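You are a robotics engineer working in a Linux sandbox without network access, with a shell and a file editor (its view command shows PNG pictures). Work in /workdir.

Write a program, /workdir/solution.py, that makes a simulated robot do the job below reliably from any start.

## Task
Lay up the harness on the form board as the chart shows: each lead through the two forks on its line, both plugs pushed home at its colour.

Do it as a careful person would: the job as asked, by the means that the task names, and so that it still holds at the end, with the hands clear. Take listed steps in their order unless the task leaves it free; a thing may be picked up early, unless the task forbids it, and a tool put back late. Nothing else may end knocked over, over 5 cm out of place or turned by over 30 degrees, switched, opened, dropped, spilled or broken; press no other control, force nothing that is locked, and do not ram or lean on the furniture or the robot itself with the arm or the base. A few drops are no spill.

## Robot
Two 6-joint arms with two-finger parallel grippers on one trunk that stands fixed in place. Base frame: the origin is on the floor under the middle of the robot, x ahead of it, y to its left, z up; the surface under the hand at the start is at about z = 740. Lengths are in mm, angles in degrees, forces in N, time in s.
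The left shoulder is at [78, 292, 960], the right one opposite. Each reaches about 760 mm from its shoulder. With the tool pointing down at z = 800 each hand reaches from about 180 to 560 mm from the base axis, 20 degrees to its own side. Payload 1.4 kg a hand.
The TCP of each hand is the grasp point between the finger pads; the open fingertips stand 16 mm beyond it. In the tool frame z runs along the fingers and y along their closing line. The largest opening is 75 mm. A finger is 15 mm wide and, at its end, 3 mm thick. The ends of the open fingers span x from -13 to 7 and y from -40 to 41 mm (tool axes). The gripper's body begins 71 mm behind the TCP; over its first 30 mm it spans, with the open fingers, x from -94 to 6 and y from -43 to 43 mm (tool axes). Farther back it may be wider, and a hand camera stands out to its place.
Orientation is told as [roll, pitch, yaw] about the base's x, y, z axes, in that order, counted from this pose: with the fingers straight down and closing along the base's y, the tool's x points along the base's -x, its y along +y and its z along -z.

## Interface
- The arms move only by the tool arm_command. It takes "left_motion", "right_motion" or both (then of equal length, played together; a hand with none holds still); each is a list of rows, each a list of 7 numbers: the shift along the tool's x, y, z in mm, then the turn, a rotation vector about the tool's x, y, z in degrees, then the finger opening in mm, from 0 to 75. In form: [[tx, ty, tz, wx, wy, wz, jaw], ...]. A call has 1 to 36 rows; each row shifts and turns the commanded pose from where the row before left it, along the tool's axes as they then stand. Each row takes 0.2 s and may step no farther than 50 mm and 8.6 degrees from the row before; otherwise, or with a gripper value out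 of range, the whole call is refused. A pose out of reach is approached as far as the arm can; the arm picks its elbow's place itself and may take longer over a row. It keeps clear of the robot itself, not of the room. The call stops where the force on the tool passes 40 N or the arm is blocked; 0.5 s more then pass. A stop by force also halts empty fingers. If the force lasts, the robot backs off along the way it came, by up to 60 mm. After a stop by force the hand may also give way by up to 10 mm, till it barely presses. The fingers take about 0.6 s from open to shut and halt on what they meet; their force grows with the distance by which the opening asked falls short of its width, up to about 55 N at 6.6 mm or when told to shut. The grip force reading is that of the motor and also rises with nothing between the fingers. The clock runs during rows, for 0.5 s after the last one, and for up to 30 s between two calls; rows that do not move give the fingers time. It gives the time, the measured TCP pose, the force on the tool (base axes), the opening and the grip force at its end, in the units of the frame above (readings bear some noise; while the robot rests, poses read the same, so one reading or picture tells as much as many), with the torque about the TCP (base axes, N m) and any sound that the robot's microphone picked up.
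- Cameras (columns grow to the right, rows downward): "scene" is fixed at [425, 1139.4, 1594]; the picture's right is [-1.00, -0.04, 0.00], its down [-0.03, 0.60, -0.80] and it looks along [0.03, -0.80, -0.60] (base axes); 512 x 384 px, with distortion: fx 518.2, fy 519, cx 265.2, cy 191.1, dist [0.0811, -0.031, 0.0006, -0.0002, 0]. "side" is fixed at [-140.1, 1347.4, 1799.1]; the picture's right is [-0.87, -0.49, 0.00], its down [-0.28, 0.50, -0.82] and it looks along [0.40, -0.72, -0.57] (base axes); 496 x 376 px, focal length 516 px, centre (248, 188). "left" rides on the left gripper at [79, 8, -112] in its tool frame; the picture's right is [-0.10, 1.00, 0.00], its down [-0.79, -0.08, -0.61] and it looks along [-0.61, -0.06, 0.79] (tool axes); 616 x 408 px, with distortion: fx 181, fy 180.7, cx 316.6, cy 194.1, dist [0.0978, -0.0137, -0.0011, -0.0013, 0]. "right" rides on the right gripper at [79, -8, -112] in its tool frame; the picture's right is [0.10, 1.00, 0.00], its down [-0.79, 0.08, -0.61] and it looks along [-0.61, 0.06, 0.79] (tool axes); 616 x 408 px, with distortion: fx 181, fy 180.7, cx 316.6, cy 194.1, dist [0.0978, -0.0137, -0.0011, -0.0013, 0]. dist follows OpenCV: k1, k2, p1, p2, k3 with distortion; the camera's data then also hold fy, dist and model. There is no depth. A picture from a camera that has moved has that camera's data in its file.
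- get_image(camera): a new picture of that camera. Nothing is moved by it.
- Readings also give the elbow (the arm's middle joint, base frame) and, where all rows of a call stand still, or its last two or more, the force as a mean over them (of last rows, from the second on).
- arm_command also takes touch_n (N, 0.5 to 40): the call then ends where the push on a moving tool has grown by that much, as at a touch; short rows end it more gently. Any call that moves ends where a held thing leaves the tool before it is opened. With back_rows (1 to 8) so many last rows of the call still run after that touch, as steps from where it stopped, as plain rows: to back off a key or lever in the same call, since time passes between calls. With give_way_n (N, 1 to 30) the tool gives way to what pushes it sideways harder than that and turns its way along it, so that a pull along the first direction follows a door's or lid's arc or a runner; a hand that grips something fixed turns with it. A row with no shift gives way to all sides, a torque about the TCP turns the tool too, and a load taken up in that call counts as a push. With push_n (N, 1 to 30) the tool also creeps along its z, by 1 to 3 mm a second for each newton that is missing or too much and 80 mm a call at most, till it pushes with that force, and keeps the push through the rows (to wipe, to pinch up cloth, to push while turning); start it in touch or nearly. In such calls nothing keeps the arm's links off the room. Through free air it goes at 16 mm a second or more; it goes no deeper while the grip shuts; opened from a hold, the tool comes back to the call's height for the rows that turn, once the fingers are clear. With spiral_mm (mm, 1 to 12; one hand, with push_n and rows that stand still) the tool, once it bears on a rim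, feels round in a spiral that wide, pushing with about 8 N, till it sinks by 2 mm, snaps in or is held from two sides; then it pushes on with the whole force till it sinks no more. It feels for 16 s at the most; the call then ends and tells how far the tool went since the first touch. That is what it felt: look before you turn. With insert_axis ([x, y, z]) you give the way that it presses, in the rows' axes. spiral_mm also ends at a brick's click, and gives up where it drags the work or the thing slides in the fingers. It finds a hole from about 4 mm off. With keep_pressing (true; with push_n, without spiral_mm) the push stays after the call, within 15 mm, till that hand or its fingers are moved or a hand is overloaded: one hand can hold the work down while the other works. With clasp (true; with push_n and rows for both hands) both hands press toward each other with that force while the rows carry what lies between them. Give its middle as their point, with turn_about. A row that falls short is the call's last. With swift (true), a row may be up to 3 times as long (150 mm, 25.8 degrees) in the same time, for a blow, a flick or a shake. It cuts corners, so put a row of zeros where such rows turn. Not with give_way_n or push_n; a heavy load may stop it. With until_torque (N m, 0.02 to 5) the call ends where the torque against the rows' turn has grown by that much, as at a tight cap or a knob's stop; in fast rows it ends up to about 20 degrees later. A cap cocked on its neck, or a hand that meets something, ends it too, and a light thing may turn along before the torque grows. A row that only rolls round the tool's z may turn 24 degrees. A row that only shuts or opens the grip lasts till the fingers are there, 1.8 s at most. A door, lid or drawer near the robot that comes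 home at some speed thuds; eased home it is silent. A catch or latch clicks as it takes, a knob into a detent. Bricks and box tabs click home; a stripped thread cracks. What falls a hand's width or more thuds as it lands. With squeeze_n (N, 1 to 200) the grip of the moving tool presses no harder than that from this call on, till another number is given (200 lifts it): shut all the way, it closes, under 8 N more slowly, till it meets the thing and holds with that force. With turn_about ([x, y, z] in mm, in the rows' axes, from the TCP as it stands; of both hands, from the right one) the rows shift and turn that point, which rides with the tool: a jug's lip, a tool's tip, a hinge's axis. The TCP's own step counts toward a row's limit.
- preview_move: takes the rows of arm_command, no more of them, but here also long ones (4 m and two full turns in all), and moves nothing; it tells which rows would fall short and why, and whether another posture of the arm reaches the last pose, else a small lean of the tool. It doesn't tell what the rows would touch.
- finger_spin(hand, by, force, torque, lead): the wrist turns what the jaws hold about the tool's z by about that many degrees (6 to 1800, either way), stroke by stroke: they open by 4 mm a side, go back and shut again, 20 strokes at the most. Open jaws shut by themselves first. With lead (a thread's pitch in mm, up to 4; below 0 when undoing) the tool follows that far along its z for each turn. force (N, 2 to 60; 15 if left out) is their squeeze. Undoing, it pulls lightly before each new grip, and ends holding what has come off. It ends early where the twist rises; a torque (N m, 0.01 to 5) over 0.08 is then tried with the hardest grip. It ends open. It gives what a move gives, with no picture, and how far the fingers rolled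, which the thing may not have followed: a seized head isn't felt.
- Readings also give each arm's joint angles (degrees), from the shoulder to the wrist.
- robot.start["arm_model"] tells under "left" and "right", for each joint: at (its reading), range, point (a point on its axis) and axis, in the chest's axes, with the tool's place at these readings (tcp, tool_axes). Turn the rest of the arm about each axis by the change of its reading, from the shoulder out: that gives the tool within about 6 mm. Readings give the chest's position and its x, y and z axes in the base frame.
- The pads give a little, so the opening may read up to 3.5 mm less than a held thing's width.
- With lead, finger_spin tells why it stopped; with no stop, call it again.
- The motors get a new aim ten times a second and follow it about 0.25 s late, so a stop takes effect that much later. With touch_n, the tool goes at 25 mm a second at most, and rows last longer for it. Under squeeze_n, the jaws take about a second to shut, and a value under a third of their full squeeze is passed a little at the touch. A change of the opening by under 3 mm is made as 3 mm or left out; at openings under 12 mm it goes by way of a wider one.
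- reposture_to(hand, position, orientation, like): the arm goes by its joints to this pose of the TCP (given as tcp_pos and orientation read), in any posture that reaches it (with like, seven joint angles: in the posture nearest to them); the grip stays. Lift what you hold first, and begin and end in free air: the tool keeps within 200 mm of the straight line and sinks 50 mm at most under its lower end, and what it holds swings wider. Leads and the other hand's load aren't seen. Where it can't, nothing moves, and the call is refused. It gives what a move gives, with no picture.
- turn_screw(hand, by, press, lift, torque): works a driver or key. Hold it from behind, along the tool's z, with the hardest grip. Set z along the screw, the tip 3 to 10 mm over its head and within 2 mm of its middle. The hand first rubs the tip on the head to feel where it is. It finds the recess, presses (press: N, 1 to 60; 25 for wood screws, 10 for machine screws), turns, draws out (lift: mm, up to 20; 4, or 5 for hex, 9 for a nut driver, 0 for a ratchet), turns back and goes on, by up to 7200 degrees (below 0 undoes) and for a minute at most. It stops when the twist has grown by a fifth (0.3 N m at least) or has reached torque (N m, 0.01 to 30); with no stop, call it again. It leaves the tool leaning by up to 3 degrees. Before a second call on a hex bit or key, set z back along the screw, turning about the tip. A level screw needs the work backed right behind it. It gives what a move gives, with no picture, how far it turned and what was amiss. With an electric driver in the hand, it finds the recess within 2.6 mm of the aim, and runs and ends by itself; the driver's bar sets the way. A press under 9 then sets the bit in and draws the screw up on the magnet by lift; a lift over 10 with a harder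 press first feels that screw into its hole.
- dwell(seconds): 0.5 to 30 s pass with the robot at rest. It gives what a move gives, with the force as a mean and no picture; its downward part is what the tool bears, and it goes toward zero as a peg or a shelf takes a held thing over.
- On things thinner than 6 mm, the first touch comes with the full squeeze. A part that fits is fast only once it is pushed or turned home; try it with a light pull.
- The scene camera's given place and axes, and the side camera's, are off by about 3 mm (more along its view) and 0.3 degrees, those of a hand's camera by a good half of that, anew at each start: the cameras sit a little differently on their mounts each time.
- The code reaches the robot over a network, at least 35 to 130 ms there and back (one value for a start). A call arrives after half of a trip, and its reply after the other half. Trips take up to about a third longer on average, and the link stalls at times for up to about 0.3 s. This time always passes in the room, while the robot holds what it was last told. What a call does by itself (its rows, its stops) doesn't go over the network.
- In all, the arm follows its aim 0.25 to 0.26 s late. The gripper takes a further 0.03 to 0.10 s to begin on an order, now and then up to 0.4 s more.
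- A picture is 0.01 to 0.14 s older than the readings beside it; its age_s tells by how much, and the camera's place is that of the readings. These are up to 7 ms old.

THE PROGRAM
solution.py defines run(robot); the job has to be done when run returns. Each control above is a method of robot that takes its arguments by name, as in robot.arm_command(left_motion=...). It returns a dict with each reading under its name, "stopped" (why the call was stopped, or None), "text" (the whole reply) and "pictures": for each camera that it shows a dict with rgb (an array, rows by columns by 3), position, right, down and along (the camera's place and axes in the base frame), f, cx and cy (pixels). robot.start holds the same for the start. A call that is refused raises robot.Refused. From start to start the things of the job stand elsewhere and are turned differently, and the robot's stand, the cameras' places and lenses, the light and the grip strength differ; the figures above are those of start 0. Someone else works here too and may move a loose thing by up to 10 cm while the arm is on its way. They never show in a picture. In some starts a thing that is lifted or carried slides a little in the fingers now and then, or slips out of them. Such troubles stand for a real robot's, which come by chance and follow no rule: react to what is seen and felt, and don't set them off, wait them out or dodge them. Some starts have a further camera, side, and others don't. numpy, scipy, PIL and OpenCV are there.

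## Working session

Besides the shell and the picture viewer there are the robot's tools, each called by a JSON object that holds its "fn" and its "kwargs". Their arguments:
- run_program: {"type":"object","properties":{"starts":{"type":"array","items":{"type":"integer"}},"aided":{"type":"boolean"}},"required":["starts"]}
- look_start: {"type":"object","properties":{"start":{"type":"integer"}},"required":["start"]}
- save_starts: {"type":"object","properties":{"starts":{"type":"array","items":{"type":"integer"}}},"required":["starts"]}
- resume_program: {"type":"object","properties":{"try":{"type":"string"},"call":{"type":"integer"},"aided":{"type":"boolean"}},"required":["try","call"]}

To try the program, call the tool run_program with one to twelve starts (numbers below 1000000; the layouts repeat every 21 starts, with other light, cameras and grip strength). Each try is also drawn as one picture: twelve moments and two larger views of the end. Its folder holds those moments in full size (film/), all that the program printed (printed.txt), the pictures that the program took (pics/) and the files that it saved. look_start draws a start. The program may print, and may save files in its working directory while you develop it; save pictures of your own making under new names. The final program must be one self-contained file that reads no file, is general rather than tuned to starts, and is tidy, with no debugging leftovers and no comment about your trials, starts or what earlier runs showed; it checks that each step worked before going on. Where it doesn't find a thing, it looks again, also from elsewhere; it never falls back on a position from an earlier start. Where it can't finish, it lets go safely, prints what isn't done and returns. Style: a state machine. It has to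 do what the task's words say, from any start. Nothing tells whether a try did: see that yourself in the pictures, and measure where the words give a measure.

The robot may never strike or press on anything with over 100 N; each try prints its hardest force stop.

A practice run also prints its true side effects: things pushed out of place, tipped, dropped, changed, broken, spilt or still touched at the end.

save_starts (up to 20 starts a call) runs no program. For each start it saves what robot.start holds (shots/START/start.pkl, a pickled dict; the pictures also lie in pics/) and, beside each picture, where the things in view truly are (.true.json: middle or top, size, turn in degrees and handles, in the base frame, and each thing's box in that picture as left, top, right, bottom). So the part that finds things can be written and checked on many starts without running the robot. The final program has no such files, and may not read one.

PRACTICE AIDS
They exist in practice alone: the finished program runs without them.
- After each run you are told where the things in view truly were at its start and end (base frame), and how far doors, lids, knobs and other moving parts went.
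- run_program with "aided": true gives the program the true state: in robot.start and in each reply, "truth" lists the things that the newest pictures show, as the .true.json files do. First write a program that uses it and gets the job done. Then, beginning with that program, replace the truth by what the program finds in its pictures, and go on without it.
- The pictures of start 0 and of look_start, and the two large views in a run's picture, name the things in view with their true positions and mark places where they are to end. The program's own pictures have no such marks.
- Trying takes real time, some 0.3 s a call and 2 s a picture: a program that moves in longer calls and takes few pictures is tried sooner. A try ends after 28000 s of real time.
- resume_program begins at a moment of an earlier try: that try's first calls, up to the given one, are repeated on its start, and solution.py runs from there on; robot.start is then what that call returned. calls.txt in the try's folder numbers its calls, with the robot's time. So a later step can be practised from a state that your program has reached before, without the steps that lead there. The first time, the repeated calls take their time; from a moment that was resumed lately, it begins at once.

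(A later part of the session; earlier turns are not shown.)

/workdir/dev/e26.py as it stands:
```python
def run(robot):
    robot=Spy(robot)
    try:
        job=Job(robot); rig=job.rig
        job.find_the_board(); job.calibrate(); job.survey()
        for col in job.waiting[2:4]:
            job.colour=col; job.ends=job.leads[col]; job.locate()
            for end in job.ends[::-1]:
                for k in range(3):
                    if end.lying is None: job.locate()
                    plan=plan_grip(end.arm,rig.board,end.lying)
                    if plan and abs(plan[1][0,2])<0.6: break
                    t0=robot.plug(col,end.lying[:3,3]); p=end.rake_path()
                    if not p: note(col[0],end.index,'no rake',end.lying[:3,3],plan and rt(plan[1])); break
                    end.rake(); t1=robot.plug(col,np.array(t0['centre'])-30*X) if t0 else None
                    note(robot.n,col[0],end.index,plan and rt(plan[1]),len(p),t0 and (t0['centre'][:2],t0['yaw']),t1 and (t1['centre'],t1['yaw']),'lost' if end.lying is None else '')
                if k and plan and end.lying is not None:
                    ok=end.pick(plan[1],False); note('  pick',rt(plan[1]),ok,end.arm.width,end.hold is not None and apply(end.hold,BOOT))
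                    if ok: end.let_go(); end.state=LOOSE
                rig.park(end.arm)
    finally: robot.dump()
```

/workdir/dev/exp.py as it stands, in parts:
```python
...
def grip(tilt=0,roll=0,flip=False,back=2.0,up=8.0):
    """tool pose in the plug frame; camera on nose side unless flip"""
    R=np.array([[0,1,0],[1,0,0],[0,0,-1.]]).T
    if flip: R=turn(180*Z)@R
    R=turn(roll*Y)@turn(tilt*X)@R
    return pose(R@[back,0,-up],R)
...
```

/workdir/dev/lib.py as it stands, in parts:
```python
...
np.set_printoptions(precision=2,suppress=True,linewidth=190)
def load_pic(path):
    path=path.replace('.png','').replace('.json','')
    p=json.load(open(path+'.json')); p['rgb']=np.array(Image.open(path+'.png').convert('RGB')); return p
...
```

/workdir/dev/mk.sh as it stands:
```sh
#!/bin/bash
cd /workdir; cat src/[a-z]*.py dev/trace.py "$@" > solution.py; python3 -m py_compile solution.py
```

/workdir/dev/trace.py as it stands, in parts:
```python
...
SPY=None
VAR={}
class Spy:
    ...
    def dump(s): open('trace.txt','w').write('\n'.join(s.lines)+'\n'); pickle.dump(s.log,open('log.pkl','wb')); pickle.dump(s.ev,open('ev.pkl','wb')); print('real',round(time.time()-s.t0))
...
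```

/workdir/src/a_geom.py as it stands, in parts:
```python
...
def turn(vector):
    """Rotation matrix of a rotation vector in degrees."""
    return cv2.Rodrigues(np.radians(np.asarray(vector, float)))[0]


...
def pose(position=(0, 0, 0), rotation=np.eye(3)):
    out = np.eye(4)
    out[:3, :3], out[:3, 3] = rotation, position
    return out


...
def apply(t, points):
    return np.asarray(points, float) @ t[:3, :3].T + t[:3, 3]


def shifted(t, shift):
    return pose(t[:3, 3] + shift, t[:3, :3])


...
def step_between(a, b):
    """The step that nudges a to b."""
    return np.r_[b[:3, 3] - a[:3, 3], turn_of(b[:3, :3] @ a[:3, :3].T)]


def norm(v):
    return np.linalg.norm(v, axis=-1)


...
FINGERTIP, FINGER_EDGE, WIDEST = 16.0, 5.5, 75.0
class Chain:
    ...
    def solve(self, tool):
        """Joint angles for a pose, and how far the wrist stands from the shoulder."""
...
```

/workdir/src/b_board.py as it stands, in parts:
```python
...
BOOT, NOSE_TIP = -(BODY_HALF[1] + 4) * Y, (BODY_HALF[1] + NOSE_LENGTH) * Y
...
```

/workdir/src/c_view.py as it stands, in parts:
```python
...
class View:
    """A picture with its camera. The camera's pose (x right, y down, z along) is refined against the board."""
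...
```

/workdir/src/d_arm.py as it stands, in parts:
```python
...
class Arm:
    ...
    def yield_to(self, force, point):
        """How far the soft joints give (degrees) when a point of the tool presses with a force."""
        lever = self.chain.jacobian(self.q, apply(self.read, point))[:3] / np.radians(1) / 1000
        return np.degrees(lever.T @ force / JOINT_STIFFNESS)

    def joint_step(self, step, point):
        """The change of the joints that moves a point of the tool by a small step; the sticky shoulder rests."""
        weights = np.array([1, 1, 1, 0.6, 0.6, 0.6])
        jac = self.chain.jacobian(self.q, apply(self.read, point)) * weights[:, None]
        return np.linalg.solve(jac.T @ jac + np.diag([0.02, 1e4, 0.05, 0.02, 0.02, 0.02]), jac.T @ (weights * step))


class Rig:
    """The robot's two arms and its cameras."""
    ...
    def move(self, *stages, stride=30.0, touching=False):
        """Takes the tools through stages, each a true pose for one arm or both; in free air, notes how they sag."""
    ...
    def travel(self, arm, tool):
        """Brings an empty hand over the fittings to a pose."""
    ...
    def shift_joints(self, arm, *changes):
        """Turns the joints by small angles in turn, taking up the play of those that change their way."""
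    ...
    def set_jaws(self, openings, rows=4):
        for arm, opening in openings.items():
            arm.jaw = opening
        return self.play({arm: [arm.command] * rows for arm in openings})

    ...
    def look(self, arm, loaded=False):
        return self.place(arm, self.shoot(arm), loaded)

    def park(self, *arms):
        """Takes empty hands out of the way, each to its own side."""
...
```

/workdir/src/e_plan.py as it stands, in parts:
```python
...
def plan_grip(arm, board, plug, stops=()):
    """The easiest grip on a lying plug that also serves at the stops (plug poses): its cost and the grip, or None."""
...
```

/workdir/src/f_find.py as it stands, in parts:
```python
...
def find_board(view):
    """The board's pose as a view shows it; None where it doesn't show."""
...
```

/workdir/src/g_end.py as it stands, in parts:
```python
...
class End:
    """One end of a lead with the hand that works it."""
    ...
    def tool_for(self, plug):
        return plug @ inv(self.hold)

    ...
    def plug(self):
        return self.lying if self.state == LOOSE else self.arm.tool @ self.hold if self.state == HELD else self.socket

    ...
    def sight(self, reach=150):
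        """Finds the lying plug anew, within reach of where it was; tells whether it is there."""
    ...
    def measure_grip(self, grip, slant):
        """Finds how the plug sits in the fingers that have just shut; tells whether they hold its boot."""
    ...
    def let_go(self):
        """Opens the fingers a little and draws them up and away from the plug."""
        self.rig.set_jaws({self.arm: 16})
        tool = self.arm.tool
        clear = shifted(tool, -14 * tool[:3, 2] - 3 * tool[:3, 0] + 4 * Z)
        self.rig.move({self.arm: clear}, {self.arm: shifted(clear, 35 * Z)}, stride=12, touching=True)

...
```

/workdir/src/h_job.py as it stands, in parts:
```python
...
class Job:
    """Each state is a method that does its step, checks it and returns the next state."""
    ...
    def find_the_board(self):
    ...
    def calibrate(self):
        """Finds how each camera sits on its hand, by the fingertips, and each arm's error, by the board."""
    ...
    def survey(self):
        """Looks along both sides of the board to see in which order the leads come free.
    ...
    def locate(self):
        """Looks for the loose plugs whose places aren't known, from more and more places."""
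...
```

```bash
cd /workdir; cat > dev/lay.py <<'EOF'
exec(open('/workdir/dev/lib.py').read())
class R:
    pass
def rt(G): return f"{np.degrees(np.arctan2(G[0,2],-G[2,2])):.0f}/{np.degrees(np.arcsin(G[1,2])):.0f}"
for s in range(20):
    st=pickle.load(open(f'/workdir/shots/{s}/start.pkl','rb')); r=R(); r.start=st; rig=Rig(r)
    T={}
    for f in glob.glob(f'/workdir/shots/{s}/pics/*.true.json'):
        for t in json.load(open(f))['things']: T[(t['name'],tuple(t['centre']))]=t
    T=list(T.values()); b=[t for t in T if 'board' in t['name']]
    v=View(st['pictures']['scene']); B=find_board(v); rig.board=pose([530,50*round(B[1,3]/50),752])
    out=f'{s:2} y{rig.board[1,3]:4.0f}'
    for col in ('blue','yellow'):
        P=sorted([t for t in T if t['name']==col+' plug'],key=lambda t:-t['centre'][1])
        for i,t in enumerate(P):
            if len(P)!=2: out+=' ?'; continue
            Rm=turn(t['yaw']*Z); p=pose(np.array(t['centre'])+[0,0,.5]-2*Rm[:,1],Rm); e=End(rig,col,i)
            sq=plan_grip(e.arm,rig.board,p,e.stops); pl=sq or plan_grip(e.arm,rig.board,p)
            out+=f" | {col[0]} {t['centre'][0]:.0f},{t['centre'][1]:4.0f} {'S' if sq else ' '}{(rt(pl[1]) if pl else '-'):>7}"
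    print(out)
EOF
sed -i 's/^def load_pic/def trace(*a): pass\ndef load_pic/' dev/lib.py; python3 dev/lay.py
```

```text
 0 y  50 | b 744, 248     40/0 | b 648,-358 S  -20/0 | y 698, 355     30/0 | y 715,-224    -45/0
 1 y  50 | b 661, 233 S 20/-10 | b 658,-381 S  -20/0 | y 784, 482     60/0 | y 713,-108  -40/-20
 2 y  50 | b 671, 300     30/0 | b 749,-307    -40/0 | y 688, 521     35/0 | y 699, -71  -40/-30
 3 y-100 | b 768, 145     60/0 | b 688,-460    -30/0 | y 666, 299 S 20/-10 | y 765,-273    -45/0
 4 y -50 | b 743, 185   50/-10 | b 730,-423    -40/0 | y 684, 299     30/0 | y 763,-282    -55/0
 5 y-100 | b 738, 168     50/0 | b 699,-444    -35/0 | y 721, 381     35/0 | y 740,-194        -
 6 y   0 | b 729, 258     40/0 | b 678,-354    -30/0 | y 740, 434     40/0 | y 749,-160    -55/0
 7 y  50 | b 714, 277     40/0 | b 769,-333    -45/0 | y 769, 482     55/0 | y 696, -94    -40/0
 8 y   0 | b 668, 112     40/0 | b 649,-502 S  -20/0 | y 793, 308     55/0 | y 696,-279    -35/0
 9 y   0 | b 667, 182     30/0 | b 632,-432 S  -20/0 | y 698, 412     30/0 | y 716,-182  -35/-10
10 y   0 | b 721, 263     40/0 | b 729,-352    -40/0 | y 708, 452     35/0 | y 689,-142    -40/0
11 y   0 | b 773, 244   55/-10 | b 729,-361    -40/0 | y 667, 414     25/0 | y 688,-180    -35/0
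12 y   0 | b 676, 169     35/0 | b 631,-444 S  -20/0 | y 699, 460     35/0 | y 746,-132  -50/-10
13 y   0 | b 758, 259     45/0 | b 732,-355    -40/0 | y 618, 479 S   20/0 | y 724,-106    -45/0
14 y   0 | b 666, 218     30/0 | b 652,-397 S  -20/0 | y 788, 338     55/0 | y 768,-250  -55/-10
15 y-100 | b 677,  39   40/-10 | b 632,-574 S -20/10 | y 714, 318     35/0 | y 725,-276    -40/0
16 y   0 | b 728, 271     40/0 | b 677,-342    -30/0 | y 757, 439     45/0 | y 734,-155    -50/0
17 y  50 | b 795, 267     60/0 | b 719,-343    -40/0 | y 696, 499     35/0 | y 714, -95    -50/0
18 y-100 | b 651,  -1        - | b 630,-614    -30/0 | y 633, 404 S 20/-10 | y 705,-186    -40/0
19 y   0 | b 649, 181     30/0 | b 705,-431    -35/0 | y 669, 344 S 20/-10 | y 686,-249  -25/-10
```

```bash
cd /workdir; cat > dev/e27.py <<'EOF'


def stage(end,name,rec):
    view=end.rig.look(end.arm,loaded=True); t=SPY.plug(end.colour,end.lying[:3,3])
    rec.append((name,SPY.n,view.tool,view.counts,view.doubt,end.arm.read,end.arm.command,t,end.arm.force,end.arm.width,end.rig.board))
def pick2(self,grip,rec):
    rig, arm, planned = self.rig, self.arm, self.lying
    slant, outward = abs(grip[0, 2]), np.sign(grip[0, 2]) * X
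    short, under, ahead = -9 * slant ** 2, max(0, 10 * slant - 4), 4 + 2 * slant
    press = -4 - 6 * slant - 14 * max(0, slant - 0.5)
    def tool(forth, out, height):
        return {arm: self.lying @ pose(forth * Y + out * outward + height * Z) @ grip}
    def astray():
        return norm((arm.tool - tool(-7, short, 0)[arm])[:2, 3])
    arm.jaw = 17
    for height in (70, 20)[int(norm((arm.tool - tool(-7, short, 40)[arm])[:3, 3]) < 40):]:
        if not (rig.travel(arm, tool(-7, short, height)[arm]) and self.sight()):
            return False
    for _ in range(2):
        if astray() > 2 and not rig.move(tool(-7, short, 15), stride=6):
            return False
    if astray() > 6 or not rig.move(tool(-7, short, 2), stride=5):
        return False
    stage(self,'low',rec)
    rig.move(tool(-6, short, 2), tool(ahead, short, 2), tool(ahead + 1, short, press), stride=3, touching=True)
    stage(self,'press',rec)
    arm.jaw = 12.5
    rig.move(tool(ahead + 1, under, press - 4 * slant), stride=2, touching=True)
    stage(self,'under',rec)
    rig.set_jaws({arm: 0})
    ok=self.measure_grip(grip, slant)
    rec.append(('shut',SPY.n,None,None,None,arm.read,arm.command,SPY.plug(self.colour,self.lying[:3,3]),arm.force,arm.width,rig.board))
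    return ok
def run(robot):
    robot=Spy(robot); recs=[]
    try:
        job=Job(robot); rig=job.rig
        job.find_the_board(); job.calibrate(); job.survey()
        for col in job.waiting[2:4]:
            job.colour=col; job.ends=job.leads[col]; job.locate()
            for end in job.ends[::-1]:
                home=end.lying
                for k in range(2):
                    if end.lying is None: break
                    plan=plan_grip(end.arm,rig.board,end.lying)
                    if not plan or abs(plan[1][0,2])<0.55: break
                    rec=[]; ok=pick2(end,plan[1],rec); recs.append((col,end.index,plan[1],end.lying,ok,end.hold,rec))
                    print(col[0]+'AB'[end.index],rt(plan[1]),end.arm.width,end=' | ')
                    if ok:
                        rig.move({end.arm:end.tool_for(shifted(home,12*Z))},{end.arm:end.tool_for(shifted(home,2*Z))},stride=6); end.lying=home
                    end.let_go()
                    if not ok: end.sight() if end.lying is not None else 0
                rig.park(end.arm)
    finally: robot.dump(); pickle.dump(recs,open('recs.pkl','wb'))
EOF
bash dev/mk.sh dev/e27.py
```

```text
(no output)
```

{"fn": "run_program", "kwargs": {"starts": [2,6,7,10,13,16,17], "aided": true}}

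```text
start 2: the program ran to its end; ended at 96 s after 81 calls; force stops 0; side effects: none; picture: runs/038_start2/film.png
truly, at the start (base frame, mm): red lead middle [374.0, 177.0, 743.0]; red plug middle [395.0, 421.0, 747.0], turned -5.0 degrees; red plug middle [353.0, -67.0, 747.0], turned 175.0 degrees; blue lead middle [719.0, -2.0, 743.0]; blue plug middle [671.0, 300.0, 747.0], turned 9.0 degrees; blue plug middle [749.0, -307.0, 747.0], turned -172.0 degrees; yellow lead middle [700.0, 225.0, 743.0]; yellow plug middle [688.0, 521.0, 747.0], turned 1.0 degrees; yellow plug middle [699.0, -71.0, 747.0], turned -179.0 degrees; green lead middle [401.0, -130.0, 743.0]; green plug middle [398.0, 106.0, 747.0], turned 1.0 degrees; green plug middle [404.0, -365.0, 747.0], turned -179.0 degrees
truly, at the end (base frame, mm): red lead middle [374.0, 177.0, 743.0]; red plug middle [395.0, 421.0, 747.0], turned -5.0 degrees; red plug middle [353.0, -67.0, 747.0], turned 175.0 degrees; blue lead middle [720.0, -2.0, 744.0]; blue plug middle [670.0, 301.0, 747.0], turned 12.0 degrees; blue plug middle [747.0, -307.0, 747.0], turned -179.0 degrees; yellow lead middle [701.0, 219.0, 743.0]; yellow plug middle [688.0, 516.0, 747.0], turned 2.0 degrees; yellow plug middle [702.0, -78.0, 747.0], turned 176.0 degrees; green lead middle [401.0, -130.0, 743.0]; green plug middle [398.0, 106.0, 747.0], turned 1.0 degrees; green plug middle [404.0, -365.0, 747.0], turned -179.0 degrees
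bB -40/0 7.1 | bB -40/0 7.0 | yB -45/-10 2.8 | real 201

start 6: the program ran to its end; ended at 154 s after 127 calls; force stops 0; side effects: none; picture: runs/038_start6/film.png
truly, at the start (base frame, mm): red lead middle [355.0, 114.0, 743.0]; red plug middle [351.0, 359.0, 747.0], turned 1.0 degrees; red plug middle [359.0, -131.0, 747.0], turned -179.0 degrees; blue lead middle [703.0, -48.0, 743.0]; blue plug middle [729.0, 258.0, 747.0], turned -5.0 degrees; blue plug middle [678.0, -354.0, 747.0], turned 175.0 degrees; yellow lead middle [745.0, 137.0, 743.0]; yellow plug middle [740.0, 434.0, 747.0], turned 1.0 degrees; yellow plug middle [749.0, -160.0, 747.0], turned -179.0 degrees; green lead middle [387.0, -196.0, 743.0]; green plug middle [395.0, 39.0, 747.0], turned -2.0 degrees; green plug middle [380.0, -431.0, 747.0], turned 178.0 degrees
truly, at the end (base frame, mm): red lead middle [355.0, 114.0, 743.0]; red plug middle [351.0, 359.0, 747.0], turned 1.0 degrees; red plug middle [359.0, -131.0, 747.0], turned -179.0 degrees; blue lead middle [707.0, -44.0, 743.0]; blue plug middle [730.0, 262.0, 747.0], turned 1.0 degrees; blue plug middle [678.0, -350.0, 747.0], turned 175.0 degrees; yellow lead middle [755.0, 146.0, 743.0]; yellow plug middle [784.0, 441.0, 747.0], turned -8.0 degrees; yellow plug middle [752.0, -150.0, 747.0], turned -179.0 degrees; green lead middle [387.0, -196.0, 743.0]; green plug middle [395.0, 39.0, 747.0], turned -2.0 degrees; green plug middle [380.0, -431.0, 747.0], turned 178.0 degrees
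bA 40/0 7.2 | bA 40/0 6.1 | yB -55/0 6.8 | yB -55/0 6.8 | yA 40/0 0.0 | yA 45/0 0.0 | real 302

start 7: the program ran to its end; ended at 172 s after 139 calls; force stops 1, the hardest at 44 N; side effects: none; picture: runs/038_start7/film.png
truly, at the start (base frame, mm): red lead middle [383.0, 303.0, 743.0]; red plug middle [414.0, 546.0, 747.0], turned -7.0 degrees; red plug middle [352.0, 60.0, 747.0], turned 173.0 degrees; blue lead middle [747.0, -28.0, 743.0]; blue plug middle [714.0, 277.0, 747.0], turned 3.0 degrees; blue plug middle [769.0, -333.0, 747.0], turned -175.0 degrees; yellow lead middle [726.0, 192.0, 744.0]; yellow plug middle [769.0, 482.0, 747.0], turned 0.0 degrees; yellow plug middle [696.0, -94.0, 747.0], turned -165.0 degrees; green lead middle [377.0, -171.0, 743.0]; green plug middle [392.0, 64.0, 747.0], turned -4.0 degrees; green plug middle [362.0, -405.0, 747.0], turned 176.0 degrees
truly, at the end (base frame, mm): red lead middle [383.0, 303.0, 743.0]; red plug middle [414.0, 546.0, 747.0], turned -7.0 degrees; red plug middle [352.0, 60.0, 747.0], turned 173.0 degrees; blue lead middle [752.0, -33.0, 743.0]; blue plug middle [714.0, 272.0, 747.0], turned 3.0 degrees; blue plug middle [804.0, -335.0, 747.0], turned -168.0 degrees; yellow lead middle [720.0, 152.0, 744.0]; yellow plug middle [766.0, 445.0, 747.0], turned -8.0 degrees; yellow plug middle [649.0, -135.0, 747.0], turned 160.0 degrees; green lead middle [377.0, -171.0, 743.0]; green plug middle [392.0, 64.0, 747.0], turned -4.0 degrees; green plug middle [362.0, -405.0, 747.0], turned 176.0 degrees
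yB 40/-10 17.2 | yB -40/0 6.5 | bB -45/0 0.0 | bB -50/0 0.0 | bA 40/0 5.5 | bA 40/0 6.5 | real 353

start 10: the program ran to its end; ended at 204 s after 156 calls; force stops 0; side effects: none; picture: runs/038_start10/film.png
truly, at the start (base frame, mm): red lead middle [363.0, 188.0, 743.0]; red plug middle [352.0, 432.0, 747.0], turned 2.0 degrees; red plug middle [373.0, -57.0, 747.0], turned -178.0 degrees; blue lead middle [725.0, -45.0, 743.0]; blue plug middle [721.0, 263.0, 747.0], turned 1.0 degrees; blue plug middle [729.0, -352.0, 747.0], turned -179.0 degrees; yellow lead middle [698.0, 155.0, 743.0]; yellow plug middle [708.0, 452.0, 747.0], turned -2.0 degrees; yellow plug middle [689.0, -142.0, 747.0], turned 178.0 degrees; green lead middle [404.0, -172.0, 743.0]; green plug middle [386.0, 62.0, 747.0], turned 4.0 degrees; green plug middle [422.0, -407.0, 747.0], turned -176.0 degrees
truly, at the end (base frame, mm): red lead middle [363.0, 188.0, 743.0]; red plug middle [352.0, 432.0, 747.0], turned 2.0 degrees; red plug middle [373.0, -57.0, 747.0], turned -178.0 degrees; blue lead middle [727.0, -43.0, 743.0]; blue plug middle [721.0, 265.0, 747.0], turned 3.0 degrees; blue plug middle [730.0, -350.0, 747.0], turned -180.0 degrees; yellow lead middle [700.0, 153.0, 743.0]; yellow plug middle [711.0, 450.0, 747.0], turned 1.0 degrees; yellow plug middle [685.0, -144.0, 747.0], turned 177.0 degrees; green lead middle [404.0, -172.0, 743.0]; green plug middle [386.0, 62.0, 747.0], turned 4.0 degrees; green plug middle [422.0, -407.0, 747.0], turned -176.0 degrees
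bB -40/0 7.0 | bB -40/0 7.0 | bA 35/0 4.6 | bA 40/0 5.8 | yB -40/0 4.9 | yB -40/0 4.9 | yA 35/0 7.0 | yA 35/0 7.0 | real 374

start 13: the program ran to its end; ended at 155 s after 128 calls; force stops 0; side effects: none; picture: runs/038_start13/film.png
truly, at the start (base frame, mm): red lead middle [384.0, 209.0, 743.0]; red plug middle [402.0, 454.0, 747.0], turned -4.0 degrees; red plug middle [365.0, -35.0, 747.0], turned 176.0 degrees; blue lead middle [745.0, -48.0, 743.0]; blue plug middle [758.0, 259.0, 747.0], turned -2.0 degrees; blue plug middle [732.0, -355.0, 747.0], turned 178.0 degrees; yellow lead middle [671.0, 187.0, 743.0]; yellow plug middle [618.0, 479.0, 747.0], turned 10.0 degrees; yellow plug middle [724.0, -106.0, 747.0], turned -170.0 degrees; green lead middle [404.0, -180.0, 743.0]; green plug middle [398.0, 55.0, 747.0], turned 2.0 degrees; green plug middle [411.0, -415.0, 747.0], turned -178.0 degrees
truly, at the end (base frame, mm): red lead middle [384.0, 209.0, 743.0]; red plug middle [402.0, 454.0, 747.0], turned -4.0 degrees; red plug middle [365.0, -35.0, 747.0], turned 176.0 degrees; blue lead middle [748.0, -43.0, 743.0]; blue plug middle [756.0, 264.0, 747.0], turned 1.0 degrees; blue plug middle [732.0, -350.0, 747.0], turned 177.0 degrees; yellow lead middle [673.0, 184.0, 743.0]; yellow plug middle [618.0, 475.0, 747.0], turned 10.0 degrees; yellow plug middle [720.0, -109.0, 747.0], turned -174.0 degrees; green lead middle [404.0, -180.0, 743.0]; green plug middle [398.0, 55.0, 747.0], turned 2.0 degrees; green plug middle [411.0, -415.0, 747.0], turned -178.0 degrees
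bB -45/0 0.0 | bB -45/0 7.2 | bA 50/0 6.8 | bA 50/0 6.8 | yB -50/-10 6.4 | yB -50/-10 4.4 | real 305

start 16: the program ran to its end; ended at 151 s after 120 calls; force stops 0; side effects: none; picture: runs/038_start16/film.png
truly, at the start (base frame, mm): red lead middle [374.0, 106.0, 743.0]; red plug middle [399.0, 350.0, 747.0], turned -5.0 degrees; red plug middle [355.0, -138.0, 747.0], turned 176.0 degrees; blue lead middle [702.0, -36.0, 743.0]; blue plug middle [728.0, 271.0, 747.0], turned -5.0 degrees; blue plug middle [677.0, -342.0, 747.0], turned 175.0 degrees; yellow lead middle [745.0, 142.0, 743.0]; yellow plug middle [757.0, 439.0, 747.0], turned -2.0 degrees; yellow plug middle [734.0, -155.0, 747.0], turned 178.0 degrees; green lead middle [394.0, -198.0, 743.0]; green plug middle [387.0, 37.0, 747.0], turned 0.0 degrees; green plug middle [404.0, -433.0, 747.0], turned -177.0 degrees
truly, at the end (base frame, mm): red lead middle [374.0, 106.0, 743.0]; red plug middle [399.0, 350.0, 747.0], turned -5.0 degrees; red plug middle [355.0, -138.0, 747.0], turned 176.0 degrees; blue lead middle [706.0, -29.0, 743.0]; blue plug middle [728.0, 277.0, 747.0], turned 2.0 degrees; blue plug middle [678.0, -335.0, 747.0], turned 176.0 degrees; yellow lead middle [748.0, 151.0, 743.0]; yellow plug middle [777.0, 446.0, 747.0], turned -10.0 degrees; yellow plug middle [734.0, -146.0, 747.0], turned 177.0 degrees; green lead middle [394.0, -198.0, 743.0]; green plug middle [387.0, 37.0, 747.0], turned 0.0 degrees; green plug middle [404.0, -433.0, 747.0], turned -177.0 degrees
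bA 40/0 7.3 | bA 40/0 7.3 | yB -45/0 16.7 | yB -50/0 6.6 | yA 40/0 16.3 | yA 45/0 0.0 | real 282

start 17: the program ran to its end; ended at 196 s after 153 calls; force stops 0; side effects: none; picture: runs/038_start17/film.png
truly, at the start (base frame, mm): red lead middle [353.0, 167.0, 743.0]; red plug middle [357.0, 412.0, 747.0], turned -1.0 degrees; red plug middle [349.0, -78.0, 747.0], turned 179.0 degrees; blue lead middle [757.0, -38.0, 743.0]; blue plug middle [795.0, 267.0, 747.0], turned -7.0 degrees; blue plug middle [719.0, -343.0, 747.0], turned 173.0 degrees; yellow lead middle [705.0, 202.0, 743.0]; yellow plug middle [696.0, 499.0, 747.0], turned 2.0 degrees; yellow plug middle [714.0, -95.0, 747.0], turned -178.0 degrees; green lead middle [391.0, -127.0, 743.0]; green plug middle [386.0, 109.0, 747.0], turned 1.0 degrees; green plug middle [396.0, -362.0, 747.0], turned -179.0 degrees
truly, at the end (base frame, mm): red lead middle [353.0, 167.0, 743.0]; red plug middle [357.0, 412.0, 747.0], turned -1.0 degrees; red plug middle [349.0, -78.0, 747.0], turned 179.0 degrees; blue lead middle [759.0, -33.0, 743.0]; blue plug middle [793.0, 272.0, 747.0], turned -6.0 degrees; blue plug middle [720.0, -338.0, 747.0], turned 172.0 degrees; yellow lead middle [708.0, 202.0, 743.0]; yellow plug middle [697.0, 498.0, 747.0], turned 1.0 degrees; yellow plug middle [711.0, -95.0, 747.0], turned 178.0 degrees; green lead middle [391.0, -127.0, 743.0]; green plug middle [386.0, 109.0, 747.0], turned 1.0 degrees; green plug middle [396.0, -362.0, 747.0], turned -179.0 degrees
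bB -40/0 6.5 | bB -40/0 5.4 | bA 55/0 6.1 | bA 55/0 7.0 | yB -45/-10 6.1 | yB -45/-10 4.4 | yA 35/0 7.0 | yA 35/0 7.0 | real 388
```

```bash
cd /workdir; cat > dev/pk4.py <<'EOF'
exec(open('/workdir/dev/lib.py').read())
for d in sorted(glob.glob(f'/workdir/runs/{sys.argv[1]}_*')):
    for col,idx,grip,lying,ok,hold,rec in pickle.load(open(d+'/recs.pkl','rb')):
        if not rec or not rec[0][7]: continue
        t0=rec[0][7]; A=turn(t0['yaw']*Z); out=np.sign(A[0,0]); board=rec[0][10]; off=board[:3,3]-[530,50*round(board[1,3]/50),752]
        o=np.array(t0['centre'])-16*A[:,1]; f=lambda v:np.round((v-o)@A*(out,1,1)).astype(int)
        s=f"{d[-2:]} {rec[0][1]:3} {col[0]}{idx} r{np.degrees(np.arctan2(grip[0,2],-grip[2,2])):3.0f} w{rec[-1][9]:4.1f} b{np.round(apply(hold,BOOT)).astype(int)}"
        for name,n,tool,counts,doubt,read,cmd,t,force,w,_ in rec:
            if t: B=turn(t['yaw']*Z); pl=f(np.array(t['centre'])-16*B[:,1])[:2]
            else: pl='?'
            tip='' if tool is None else f(apply(tool,[5.5,0,16])-off)
            s+=f" |{name[0]} {tip}{pl}{(t['yaw']-t0['yaw']+180)%360-180 if t else 0:.0f}"+(f" d{doubt:.1f}" if name=='low' else '')
        print(s)
EOF
python3 dev/pk4.py 038
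```

```text
10  31 b1 r-40 w 7.0 b[ 3  0 10] |l [ 2 -8  1][0 0]0 d1.5 |p [6 4 2][1 6]-2 |u [14  6  0][6 7]-1 |s [9 8]-3
10  45 b1 r-40 w 7.0 b[ 3  0 10] |l [ 2 -8  3][0 0]0 d1.6 |p [ 8 -1  2][0 0]0 |u [14  0  0][6 0]2 |s [9 0]0
10  61 b0 r 35 w 4.6 b[ 8 -1 12] |l [ 0 -8  0][0 0]0 d0.2 |p [ 3 -6  1][0 0]0 |u [10 -4  0][4 1]2 |s [6 6]3
10  76 b0 r 40 w 5.8 b[ 6 -1 13] |l [-1 -8  1][0 0]0 d1.5 |p [4 1 1][0 0]0 |u [13  0  1][8 1]-4 |s [9 0]-2
10  98 y1 r-40 w 4.9 b[ 8  1 13] |l [-1 -7  5][0 0]0 d0.2 |p [-2 -6  0][0 0]0 |u [ 2 -7  0][-1  0]0 |s [2 0]0
10 113 y1 r-40 w 4.9 b[ 8  1 13] |l [ 2 -6  5][0 0]0 d0.2 |p [ 1 -6  0][0 0]0 |u [ 4 -7 -1][0 0]0 |s [3 0]-3
10 131 y0 r 35 w 7.0 b[ 2  0 13] |l [ 0 -5  8][0 0]0 d1.7 |p [1 5 1][3 4]0 |u [7 7 1][7 5]-1 |s [9 6]-1
10 146 y0 r 35 w 7.0 b[ 2  0 12] |l [-4 -7  0][0 0]0 d1.6 |p [2 1 0][0 0]0 |u [11  2  0][7 0]-2 |s [10  1]-2
13  31 b1 r-45 w 0.0 b[ 3  1 17] |l [-2 -6  2][0 0]0 d1.9 |p [5 4 2][3 1]3 |u [15  3  4][11  2]2 |s [14  2]3
13  46 b1 r-45 w 7.2 b[ 3  0 12] |l [ 0 -6  1][0 0]0 d1.9 |p [3 3 1][0 1]-1 |u [17  4 -1][5 2]0 |s [5 2]0
13  65 b0 r 50 w 6.8 b[ 2  0 14] |l [-2 -7  2][0 0]0 d2.2 |p [4 1 3][0 0]-1 |u [15  1  1][ 9 -1]-2 |s [12  0]-1
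13  80 b0 r 50 w 6.8 b[ 2  0 13] |l [-1 -7  4][0 0]0 d2.3 |p [4 2 3][0 0]0 |u [15  1  2][9 0]-2 |s [10  0]-2
13 103 y1 r-50 w 6.4 b[ 3  0 14] |l [ -1 -11   4][0 0]0 d1.2 |p [5 0 2][3 2]3 |u [18  6  2][8 2]2 |s [9 2]2
13 117 y1 r-50 w 4.4 b[ 7  1 12] |l [  1 -12   6][0 0]0 d1.1 |p [ 4 -7  4][0 0]0 |u [11 -7  1][4 0]-3 |s [6 1]-3
16  33 b0 r 40 w 7.3 b[ 2 -1 13] |l [ 1 -7  1][0 0]0 d0.3 |p [6 2 3][2 1]-1 |u [15  2  2][11  1]-1 |s [12  2]0
16  48 b0 r 40 w 7.3 b[ 2 -1 13] |l [ 0 -7  1][0 0]0 d0.3 |p [6 1 3][0 0]0 |u [16  4  2][11  3]-1 |s [11  3]-2
16  84 y1 r-50 w 6.6 b[ 4  0 13] |l [-3 -6  6][0 0]0 d1.5 |p [3 3 5][0 1]2 |u [13  2  3][7 1]0 |s [8 2]-1
16 110 y0 r 45 w 0.0 b[ 4  0 15] |l [-1 -1  8][0 0]0 d1.9 |p [4 9 4][2 6]-4 |u [14 11  5][14  8]-6 |s [17  9]-9
17  31 b1 r-40 w 6.5 b[ 5  0 10] |l [-2 -6  2][0 0]0 d2.0 |p [5 0 4][0 0]0 |u [ 8 -1  1][1 0]-1 |s [4 1]-3
17  44 b1 r-40 w 5.4 b[ 7  0 10] |l [-1 -9  3][0 0]0 d2.0 |p [-1 -5  2][0 0]0 |u [ 8 -3  1][0 0]0 |s [2 1]-3
17  60 b0 r 55 w 6.1 b[ 4  0 13] |l [ -1 -11   4][0 0]0 d2.4 |p [ 4 -2  4][0 0]0 |u [18 -2  3][12 -1]-2 |s [13  0]-1
17  74 b0 r 55 w 7.0 b[ 2 -1 14] |l [-2 -6  5][0 0]0 d2.4 |p [ 3 -1  5][0 0]0 |u [17  1  3][11  0]-4 |s [12  0]-4
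17  95 y1 r-45 w 6.1 b[ 3  0 15] |l [ 2 -9  6][0 0]0 d0.2 |p [ 3 -3  2][1 0]0 |u [13 -4  1][6 0]-1 |s [9 0]-2
17 109 y1 r-45 w 4.4 b[ 7  0 14] |l [ 0 -9  2][0 0]0 d0.2 |p [ 2 -9  2][0 0]0 |u [ 8 -9  1][2 0]-2 |s [4 2]-4
17 129 y0 r 35 w 7.0 b[ 2  0 13] |l [-3 -7  2][0 0]0 d0.6 |p [1 5 2][3 3]0 |u [5 6 1][4 4]0 |s [5 4]1
17 143 y0 r 35 w 7.0 b[ 2  0 13] |l [-2 -4  2][0 0]0 d1.6 |p [2 5 1][4 3]-1 |u [5 6 0][6 4]-1 |s [7 4]-1
t2  33 b1 r-40 w 7.1 b[ 3  0 12] |l [ 0 -6  3][0 0]0 d1.7 |p [7 3 4][4 3]-1 |u [12  4  0][8 4]-1 |s [8 4]-1
t2  47 b1 r-40 w 7.0 b[ 3  0 10] |l [ 0 -8  3][0 0]0 d1.5 |p [4 2 1][0 0]0 |u [12  1  0][5 0]0 |s [7 0]-1
t2  70 y1 r-45 w 2.8 b[ 9  0 12] |l [  2 -13   8][0 0]0 d0.2 |p [  0 -10   2][0 0]0 |u [  6 -10   1][0 0]0 |s [4 7]-4
t6  35 b0 r 40 w 7.2 b[ 3  0 12] |l [-2 -7  2][0 0]0 d1.9 |p [2 5 2][2 3]0 |u [8 5 0][3 3]0 |s [5 3]2
t6  50 b0 r 40 w 6.1 b[ 5 -1 12] |l [ 0 -6  3][0 0]0 d1.6 |p [ 4 -2  2][0 0]0 |u [13  0  2][8 0]-1 |s [9 1]0
t6  71 y1 r-55 w 6.8 b[ 4  0 11] |l [-5 -8  6][0 0]0 d1.9 |p [-1  0  5][1 0]0 |u [12  0  4][8 0]1 |s [9 0]0
t6  86 y1 r-55 w 6.8 b[ 5  0 10] |l [-4 -9 16][0 0]0 d2.1 |p [-1  2  5][2 1]1 |u [10  1  4][6 2]-2 |s [7 2]-2
t6 103 y0 r 40 w 0.0 b[ 4 -3 16] |l [-3 -5  2][0 0]0 d1.9 |p [4 4 5][4 3]-3 |u [12  4  6][11  4]-4 |s [13  5]-5
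t6 117 y0 r 45 w 0.0 b[ 1 -4 16] |l [-5 -4  1][0 0]0 d1.8 |p [ 2 10  3][6 8]2 |u [12 15  4][17  8]-1 |s [24  7]-4
t7  47 y1 r-40 w 6.5 b[ 4  0 12] |l [-3 -4  4][0 0]0 d0.2 |p [ 0 -2  1][0 0]0 |u [ 6 -1  0][0 1]-2 |s [3 2]-4
t7  81 b1 r-45 w 0.0 b[ 3 -2 18] |l [-1 -2  4][0 0]0 d2.0 |p [3 8 4][4 4]2 |u [12  9  5][11  6]4 |s [16  7]4
t7  95 b1 r-50 w 0.0 b[ 3 -2 18] |l [-4 -4  2][0 0]0 d1.9 |p [3 7 3][2 5]6 |u [14 11  4][13  8]6 |s [16  8]6
t7 113 b0 r 40 w 5.5 b[ 6 -1 12] |l [ 3 -7  7][0 0]0 d1.8 |p [ 3 -4  3][0 0]0 |u [10 -2  1][1 0]1 |s [3 1]1
t7 129 b0 r 40 w 6.5 b[ 3 -1 13] |l [-1 -8  1][0 0]0 d1.2 |p [5 2 2][0 0]0 |u [12  1  1][5 0]1 |s [9 0]2
```

```bash
cd /workdir; cat > dev/pk5.py <<'EOF'
exec(open('/workdir/dev/lib.py').read())
class R: pass
np.set_printoptions(precision=1,floatmode='fixed',sign=' ')
for a in sys.argv[2:]:
    s,n0=a.split(':'); d=f'/workdir/runs/{sys.argv[1]}_start{s}'
    r=R(); r.start=pickle.load(open(f'/workdir/shots/{s}/start.pkl','rb')); rig=Rig(r); L=pickle.load(open(d+'/log.pkl','rb'))
    for col,idx,grip,lying,ok,hold,rec in pickle.load(open(d+'/recs.pkl','rb')):
        if not rec or rec[0][1]!=int(n0): continue
        ch=rig.arms[idx].chain; side=rig.arms[idx].side; q0=ch.solve(rec[0][5])[0]; print(a,col,idx,'w',rec[-1][9],'q',q0)
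        for name,n,tool,counts,doubt,read,cmd,t,force,w,_ in rec:
            print('  ',name[:3],'dq',ch.solve(read)[0]-q0,'cmd-q',ch.solve(cmd)[0]-ch.solve(read)[0],'F',force)
        c=rec[0][6]; l=[l for l in L[rec[0][1]:rec[1][1]] if l[0]=='arm_command'][0]; qs=[]
        for row in l[1][side+'_motion']: c=c@pose(row[:3],turn(row[3:6])); qs.append(ch.solve(c)[0]-q0)
        print('   q1',np.array(qs)[:,0]); print('   q2',np.array(qs)[:,1])
EOF
python3 dev/pk5.py 038 10:98 10:61 2:70 17:109 13:31 7:81 6:103 13:46 10:146
```

```text
10:98 yellow 1 w 4.9 q [ 24.8  81.4  33.0  30.3 107.1 -70.7]
   low dq [ 0.0  0.0  0.0  0.0  0.0  0.0] cmd-q [ 0.1  2.3 -2.5  0.9  0.2  0.0] F [-1.2 -0.3  0.8]
   pre dq [-0.5 -1.7  5.1 -3.7 -0.7 -0.8] cmd-q [-0.9  2.6  0.0 -0.5 -0.5 -0.1] F [-5.1 -0.4  6.0]
   und dq [-0.5  0.6  0.5 -1.5 -0.7 -0.9] cmd-q [-1.1  3.6 -2.3  0.6 -0.6 -0.3] F [-5.5  0.0  4.4]
   shu dq [-0.7  1.8 -1.8 -0.9 -0.8 -1.0] cmd-q [-1.0  2.4 -0.1  0.1 -0.5 -0.2] F [-2.5  0.0  3.3]
   q1 [ 0.1  0.0 -0.6 -0.8 -1.1 -1.3 -1.4 -1.4 -1.4 -1.4 -1.4]
   q2 [ 2.3  2.4  0.1 -0.6 -1.3 -2.0 -0.1  0.2  0.5  0.9  0.9]
10:61 blue 0 w 4.6 q [ 11.0  75.1  44.5  23.7  95.6 -80.8]
   low dq [ 0.0  0.0  0.0  0.0  0.0  0.0] cmd-q [-0.3  0.9  1.0 -0.8 -0.2 -0.0] F [ 0.6  0.4  0.3]
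   pre dq [-0.7 -0.6  1.9 -2.4 -0.9 -0.9] cmd-q [-1.2  2.0  0.9 -0.8  0.0 -0.2] F [-4.7 -1.9  4.6]
   und dq [-1.0  1.6 -2.1 -0.9 -0.5 -1.2] cmd-q [-1.1  1.8  0.4 -0.1  0.3 -0.0] F [-2.6 -0.3  2.1]
   shu dq [-1.4  1.8 -2.4 -0.7 -0.5 -1.2] cmd-q [-0.7  1.6  0.8 -0.3  0.3 -0.0] F [-1.2 -0.3  2.0]
   q1 [-0.3 -0.7 -1.0 -1.3 -1.6 -1.9 -1.9 -1.9 -1.9 -2.0 -2.0]
   q2 [ 1.0  0.9 -0.8 -1.0 -1.2 -1.4  0.4  0.7  1.1  1.4  1.4]
2:70 yellow 1 w 2.8 q [ 28.4  79.5  39.5  15.6  99.7 -71.7]
   low dq [ 0.0  0.0  0.0  0.0  0.0  0.0] cmd-q [-0.1  1.1  0.1 -0.2  0.1 -0.6] F [-1.3 -0.5  0.8]
   pre dq [-0.4 -1.6  5.4 -4.5 -1.1 -1.1] cmd-q [-0.8  1.8  0.2 -0.3 -0.3 -0.5] F [-4.3  0.3  2.9]
   und dq [-0.7  1.1 -0.0 -1.7 -1.3 -1.4] cmd-q [-0.8  2.3 -0.4  0.1 -0.4 -0.4] F [-5.3 -0.2  4.0]
   shu dq [-1.3  1.4 -0.2 -1.6 -1.3 -1.4] cmd-q [-0.3  2.0 -0.2  0.1 -0.3 -0.4] F [-2.4 -0.4  1.6]
   q1 [-0.1 -0.1 -0.1 -0.3 -0.6 -0.9 -1.1 -1.1 -1.2 -1.2 -1.2 -1.2 -1.2]
   q2 [-0.6 -0.7 -0.7 -1.3 -1.9 -2.4 -2.9 -1.1 -0.8 -0.4 -0.1  0.2  0.2]
17:109 yellow 1 w 4.4 q [ 25.7  79.6  40.1  14.8 100.4 -67.8]
   low dq [ 0.0  0.0  0.0  0.0  0.0  0.0] cmd-q [-0.3  0.8  0.4 -1.3  0.2  0.6] F [-3.1 -1.3 -0.1]
   pre dq [-0.5 -2.1  6.0 -6.3 -1.4 -0.5] cmd-q [-1.0  2.0 -0.4  0.5 -0.0 -0.2] F [-3.7  0.6  3.0]
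   und dq [-0.7  0.6  0.7 -3.6 -1.4 -0.7] cmd-q [-1.1  2.6 -1.3  1.1 -0.2 -0.3] F [-4.5 -0.3  4.3]
   shu dq [-1.0  0.7  0.6 -3.6 -1.7 -0.7] cmd-q [-0.8  2.4 -1.2  1.1  0.1 -0.2] F [-2.5 -0.4  2.0]
   q1 [-0.4 -0.6 -0.9 -1.1 -1.4 -1.4 -1.4 -1.5 -1.5 -1.5 -1.5]
   q2 [-1.0 -1.6 -2.2 -2.7 -3.2 -1.4 -1.1 -0.7 -0.4 -0.0 -0.0]
13:31 blue 1 w 0.0 q [  2.5  76.0  49.4  13.8  94.6 -85.3]
   low dq [ 0.0  0.0  0.0  0.0  0.0  0.0] cmd-q [ 0.3  1.1 -1.0 -0.2  0.2  0.4] F [-2.5  0.2  1.3]
   pre dq [-1.2  0.8 -0.1 -2.4 -1.1 -0.6] cmd-q [-0.2  1.6 -0.6  0.4 -0.3 -0.4] F [-2.3  0.3  0.9]
   und dq [-1.2  3.8 -6.2 -0.1 -1.1 -0.7] cmd-q [-0.2  1.9 -0.6  1.4 -0.4 -0.3] F [-2.9 -0.2  2.2]
   shu dq [-1.2  4.0 -6.6 -0.3 -1.1 -1.0] cmd-q [-0.2  1.6 -0.2  1.6 -0.4 -0.1] F [-2.8  1.7  2.1]
   q1 [ 0.2 -0.4 -0.7 -1.0 -1.3 -1.3 -1.3 -1.3 -1.3 -1.4 -1.4]
   q2 [ 1.0  0.9 -0.7 -0.8 -0.8  1.0  1.3  1.7  2.1  2.4  2.4]
7:81 blue 1 w 0.0 q [  3.1  77.8  44.6  10.5  90.7 -89.5]
   low dq [ 0.0  0.0  0.0  0.0  0.0  0.0] cmd-q [-0.1  1.1 -0.3 -0.1  0.5  0.6] F [ 0.4  0.8  0.3]
   pre dq [-1.1  0.9 -0.5 -1.6 -1.1 -0.8] cmd-q [-0.3  2.0 -0.5  0.5 -0.0 -0.1] F [-1.6  1.1  1.5]
   und dq [-1.1  3.7 -5.8 -0.0 -0.9 -1.0] cmd-q [-0.3  3.1 -2.6  3.0  0.5  0.2] F [-3.4  0.8  2.9]
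   shu dq [-1.1  4.3 -7.3  1.5 -0.7 -1.0] cmd-q [-0.3  2.5 -1.1  1.5  0.3  0.2] F [-0.9 -0.4  0.3]
   q1 [-0.2 -0.5 -0.8 -1.0 -1.3 -1.4 -1.4 -1.4 -1.4 -1.4 -1.4]
   q2 [-0.6 -0.6 -0.5 -0.5 -0.5  1.4  1.8  2.2  2.5  2.9  2.9]
6:103 yellow 0 w 0.0 q [ -4.4  76.3  45.4  17.7  90.3 -97.2]
   low dq [ 0.0  0.0  0.0  0.0  0.0  0.0] cmd-q [ 0.4  1.0 -0.9  0.1  0.5  0.6] F [-0.8  0.5 -0.1]
   pre dq [-0.9  1.1 -1.6 -1.0 -0.3 -0.6] cmd-q [-0.4  1.6 -0.3  0.3 -0.7 -0.3] F [-0.6  0.6  1.3]
   und dq [-0.9  3.8 -6.8  0.8 -0.3 -0.6] cmd-q [-0.3  2.0 -0.8  1.7 -0.7 -0.3] F [-2.8 -0.7  1.9]
   shu dq [-0.9  3.9 -7.3  1.0 -0.3 -0.7] cmd-q [-0.3  1.9 -0.3  1.5 -0.8 -0.2] F [-1.8  0.5  1.3]
   q1 [ 0.3 -0.3 -0.6 -0.9 -1.2 -1.2 -1.2 -1.2 -1.2 -1.2]
   q2 [-0.6 -0.5 -0.5  1.1  1.2  1.6  2.0  2.4  2.8  2.8]
13:46 blue 1 w 7.2 q [  1.5  81.4  38.5  18.9  91.7 -88.2]
   low dq [ 0.0  0.0  0.0  0.0  0.0  0.0] cmd-q [-0.0  1.0 -0.6 -0.4 -0.3 -0.3] F [-4.1  0.6  0.8]
   pre dq [-1.0  0.7 -0.5 -1.0 -0.9 -0.9] cmd-q [-0.3  2.2 -0.8 -0.5 -0.3 -0.4] F [-4.5  1.2  2.0]
   und dq [ -1.1   7.6 -13.1   2.8  -0.8  -0.9] cmd-q [-0.3  1.0  0.6  1.6 -0.4 -0.3] F [-0.9  1.5  5.2]
   shu dq [ -1.0   7.5 -12.4   1.8  -0.8  -1.0] cmd-q [-0.3  1.0 -0.1  2.6 -0.4 -0.3] F [ 0.7  0.6  1.9]
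   q1 [-0.1 -0.4 -0.7 -0.9 -1.2 -1.2 -1.3 -1.3 -1.3 -1.3 -1.3]
   q2 [ 1.1  1.0  1.0  1.0  0.9  1.3  1.7  2.1  2.5  2.9  2.9]
10:146 yellow 0 w 7.0 q [ -8.5  68.0  58.8  16.3  85.4 -96.4]
   low dq [ 0.0  0.0  0.0  0.0  0.0  0.0] cmd-q [-0.3  1.0 -0.4 -0.7  0.4  0.5] F [-1.5 -0.9  0.1]
   pre dq [-0.9  1.3 -1.9 -0.3 -0.9 -0.9] cmd-q [-0.7  1.6  0.2 -1.1 -0.2 -0.2] F [-3.9 -0.8  3.0]
   und dq [-0.9  3.1 -4.7 -0.2 -0.9 -1.0] cmd-q [-0.6  1.5  0.2  0.5 -0.2 -0.1] F [-2.5 -0.3  1.0]
   shu dq [-1.0  3.6 -5.4 -0.1 -0.9 -1.0] cmd-q [-0.6  1.0  1.0  0.4 -0.1 -0.1] F [-2.2 -0.7  2.6]
   q1 [-0.3 -0.6 -0.9 -1.2 -1.5 -1.5 -1.6 -1.6 -1.6 -1.6]
   q2 [ 1.1  1.2  1.3  1.5  1.6  1.9  2.3  2.6  2.9  2.9]
```

```bash
cd /workdir; python3 - <<'EOF'
s=open('dev/e27.py').read()
a=s.index("    if astray() > 6 or"); b=s.index("    rig.set_jaws({arm: 0})")
s=s[:a]+'''    if astray() > 6 or not rig.move(tool(-7, short, 2+2*slant), stride=5):
        return False
    stage(self,'low',rec)
    tip=FINGERTIP*Z; axes=self.lying[:3,:3]
    rig.shift_joints(arm,arm.joint_step(np.r_[axes@((ahead+7)*Y),0,0,0],tip))
    stage(self,'forth',rec)
    rig.shift_joints(arm,arm.yield_to(-VAR['F']*Z,tip))
    stage(self,'press',rec)
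    arm.jaw = 12.5
    rig.shift_joints(arm,arm.joint_step(np.r_[axes@((under-short+VAR['U'])*outward),0,0,0],tip))
    stage(self,'under',rec)
'''+s[b:]
s=s.replace('''and self.sight()):
            return False
''','''and self.sight()):
            return False
        change = step_between(planned, self.lying)
        if norm(change[:3]) > 25 or abs(change[5]) > 12:
            return None
''')
s=s.replace("for k in range(2):\n                    if end.lying","for k in range(3):\n                    VAR.update(F=3,U=(2,5,2)[k])\n                    if end.lying")
s=s.replace("recs.append(","\n                    if ok is None: home=end.lying; continue\n                    recs.append(")
open('dev/e28.py','w').write(s)
EOF
bash dev/mk.sh dev/e28.py
```

```text
(no output)
```

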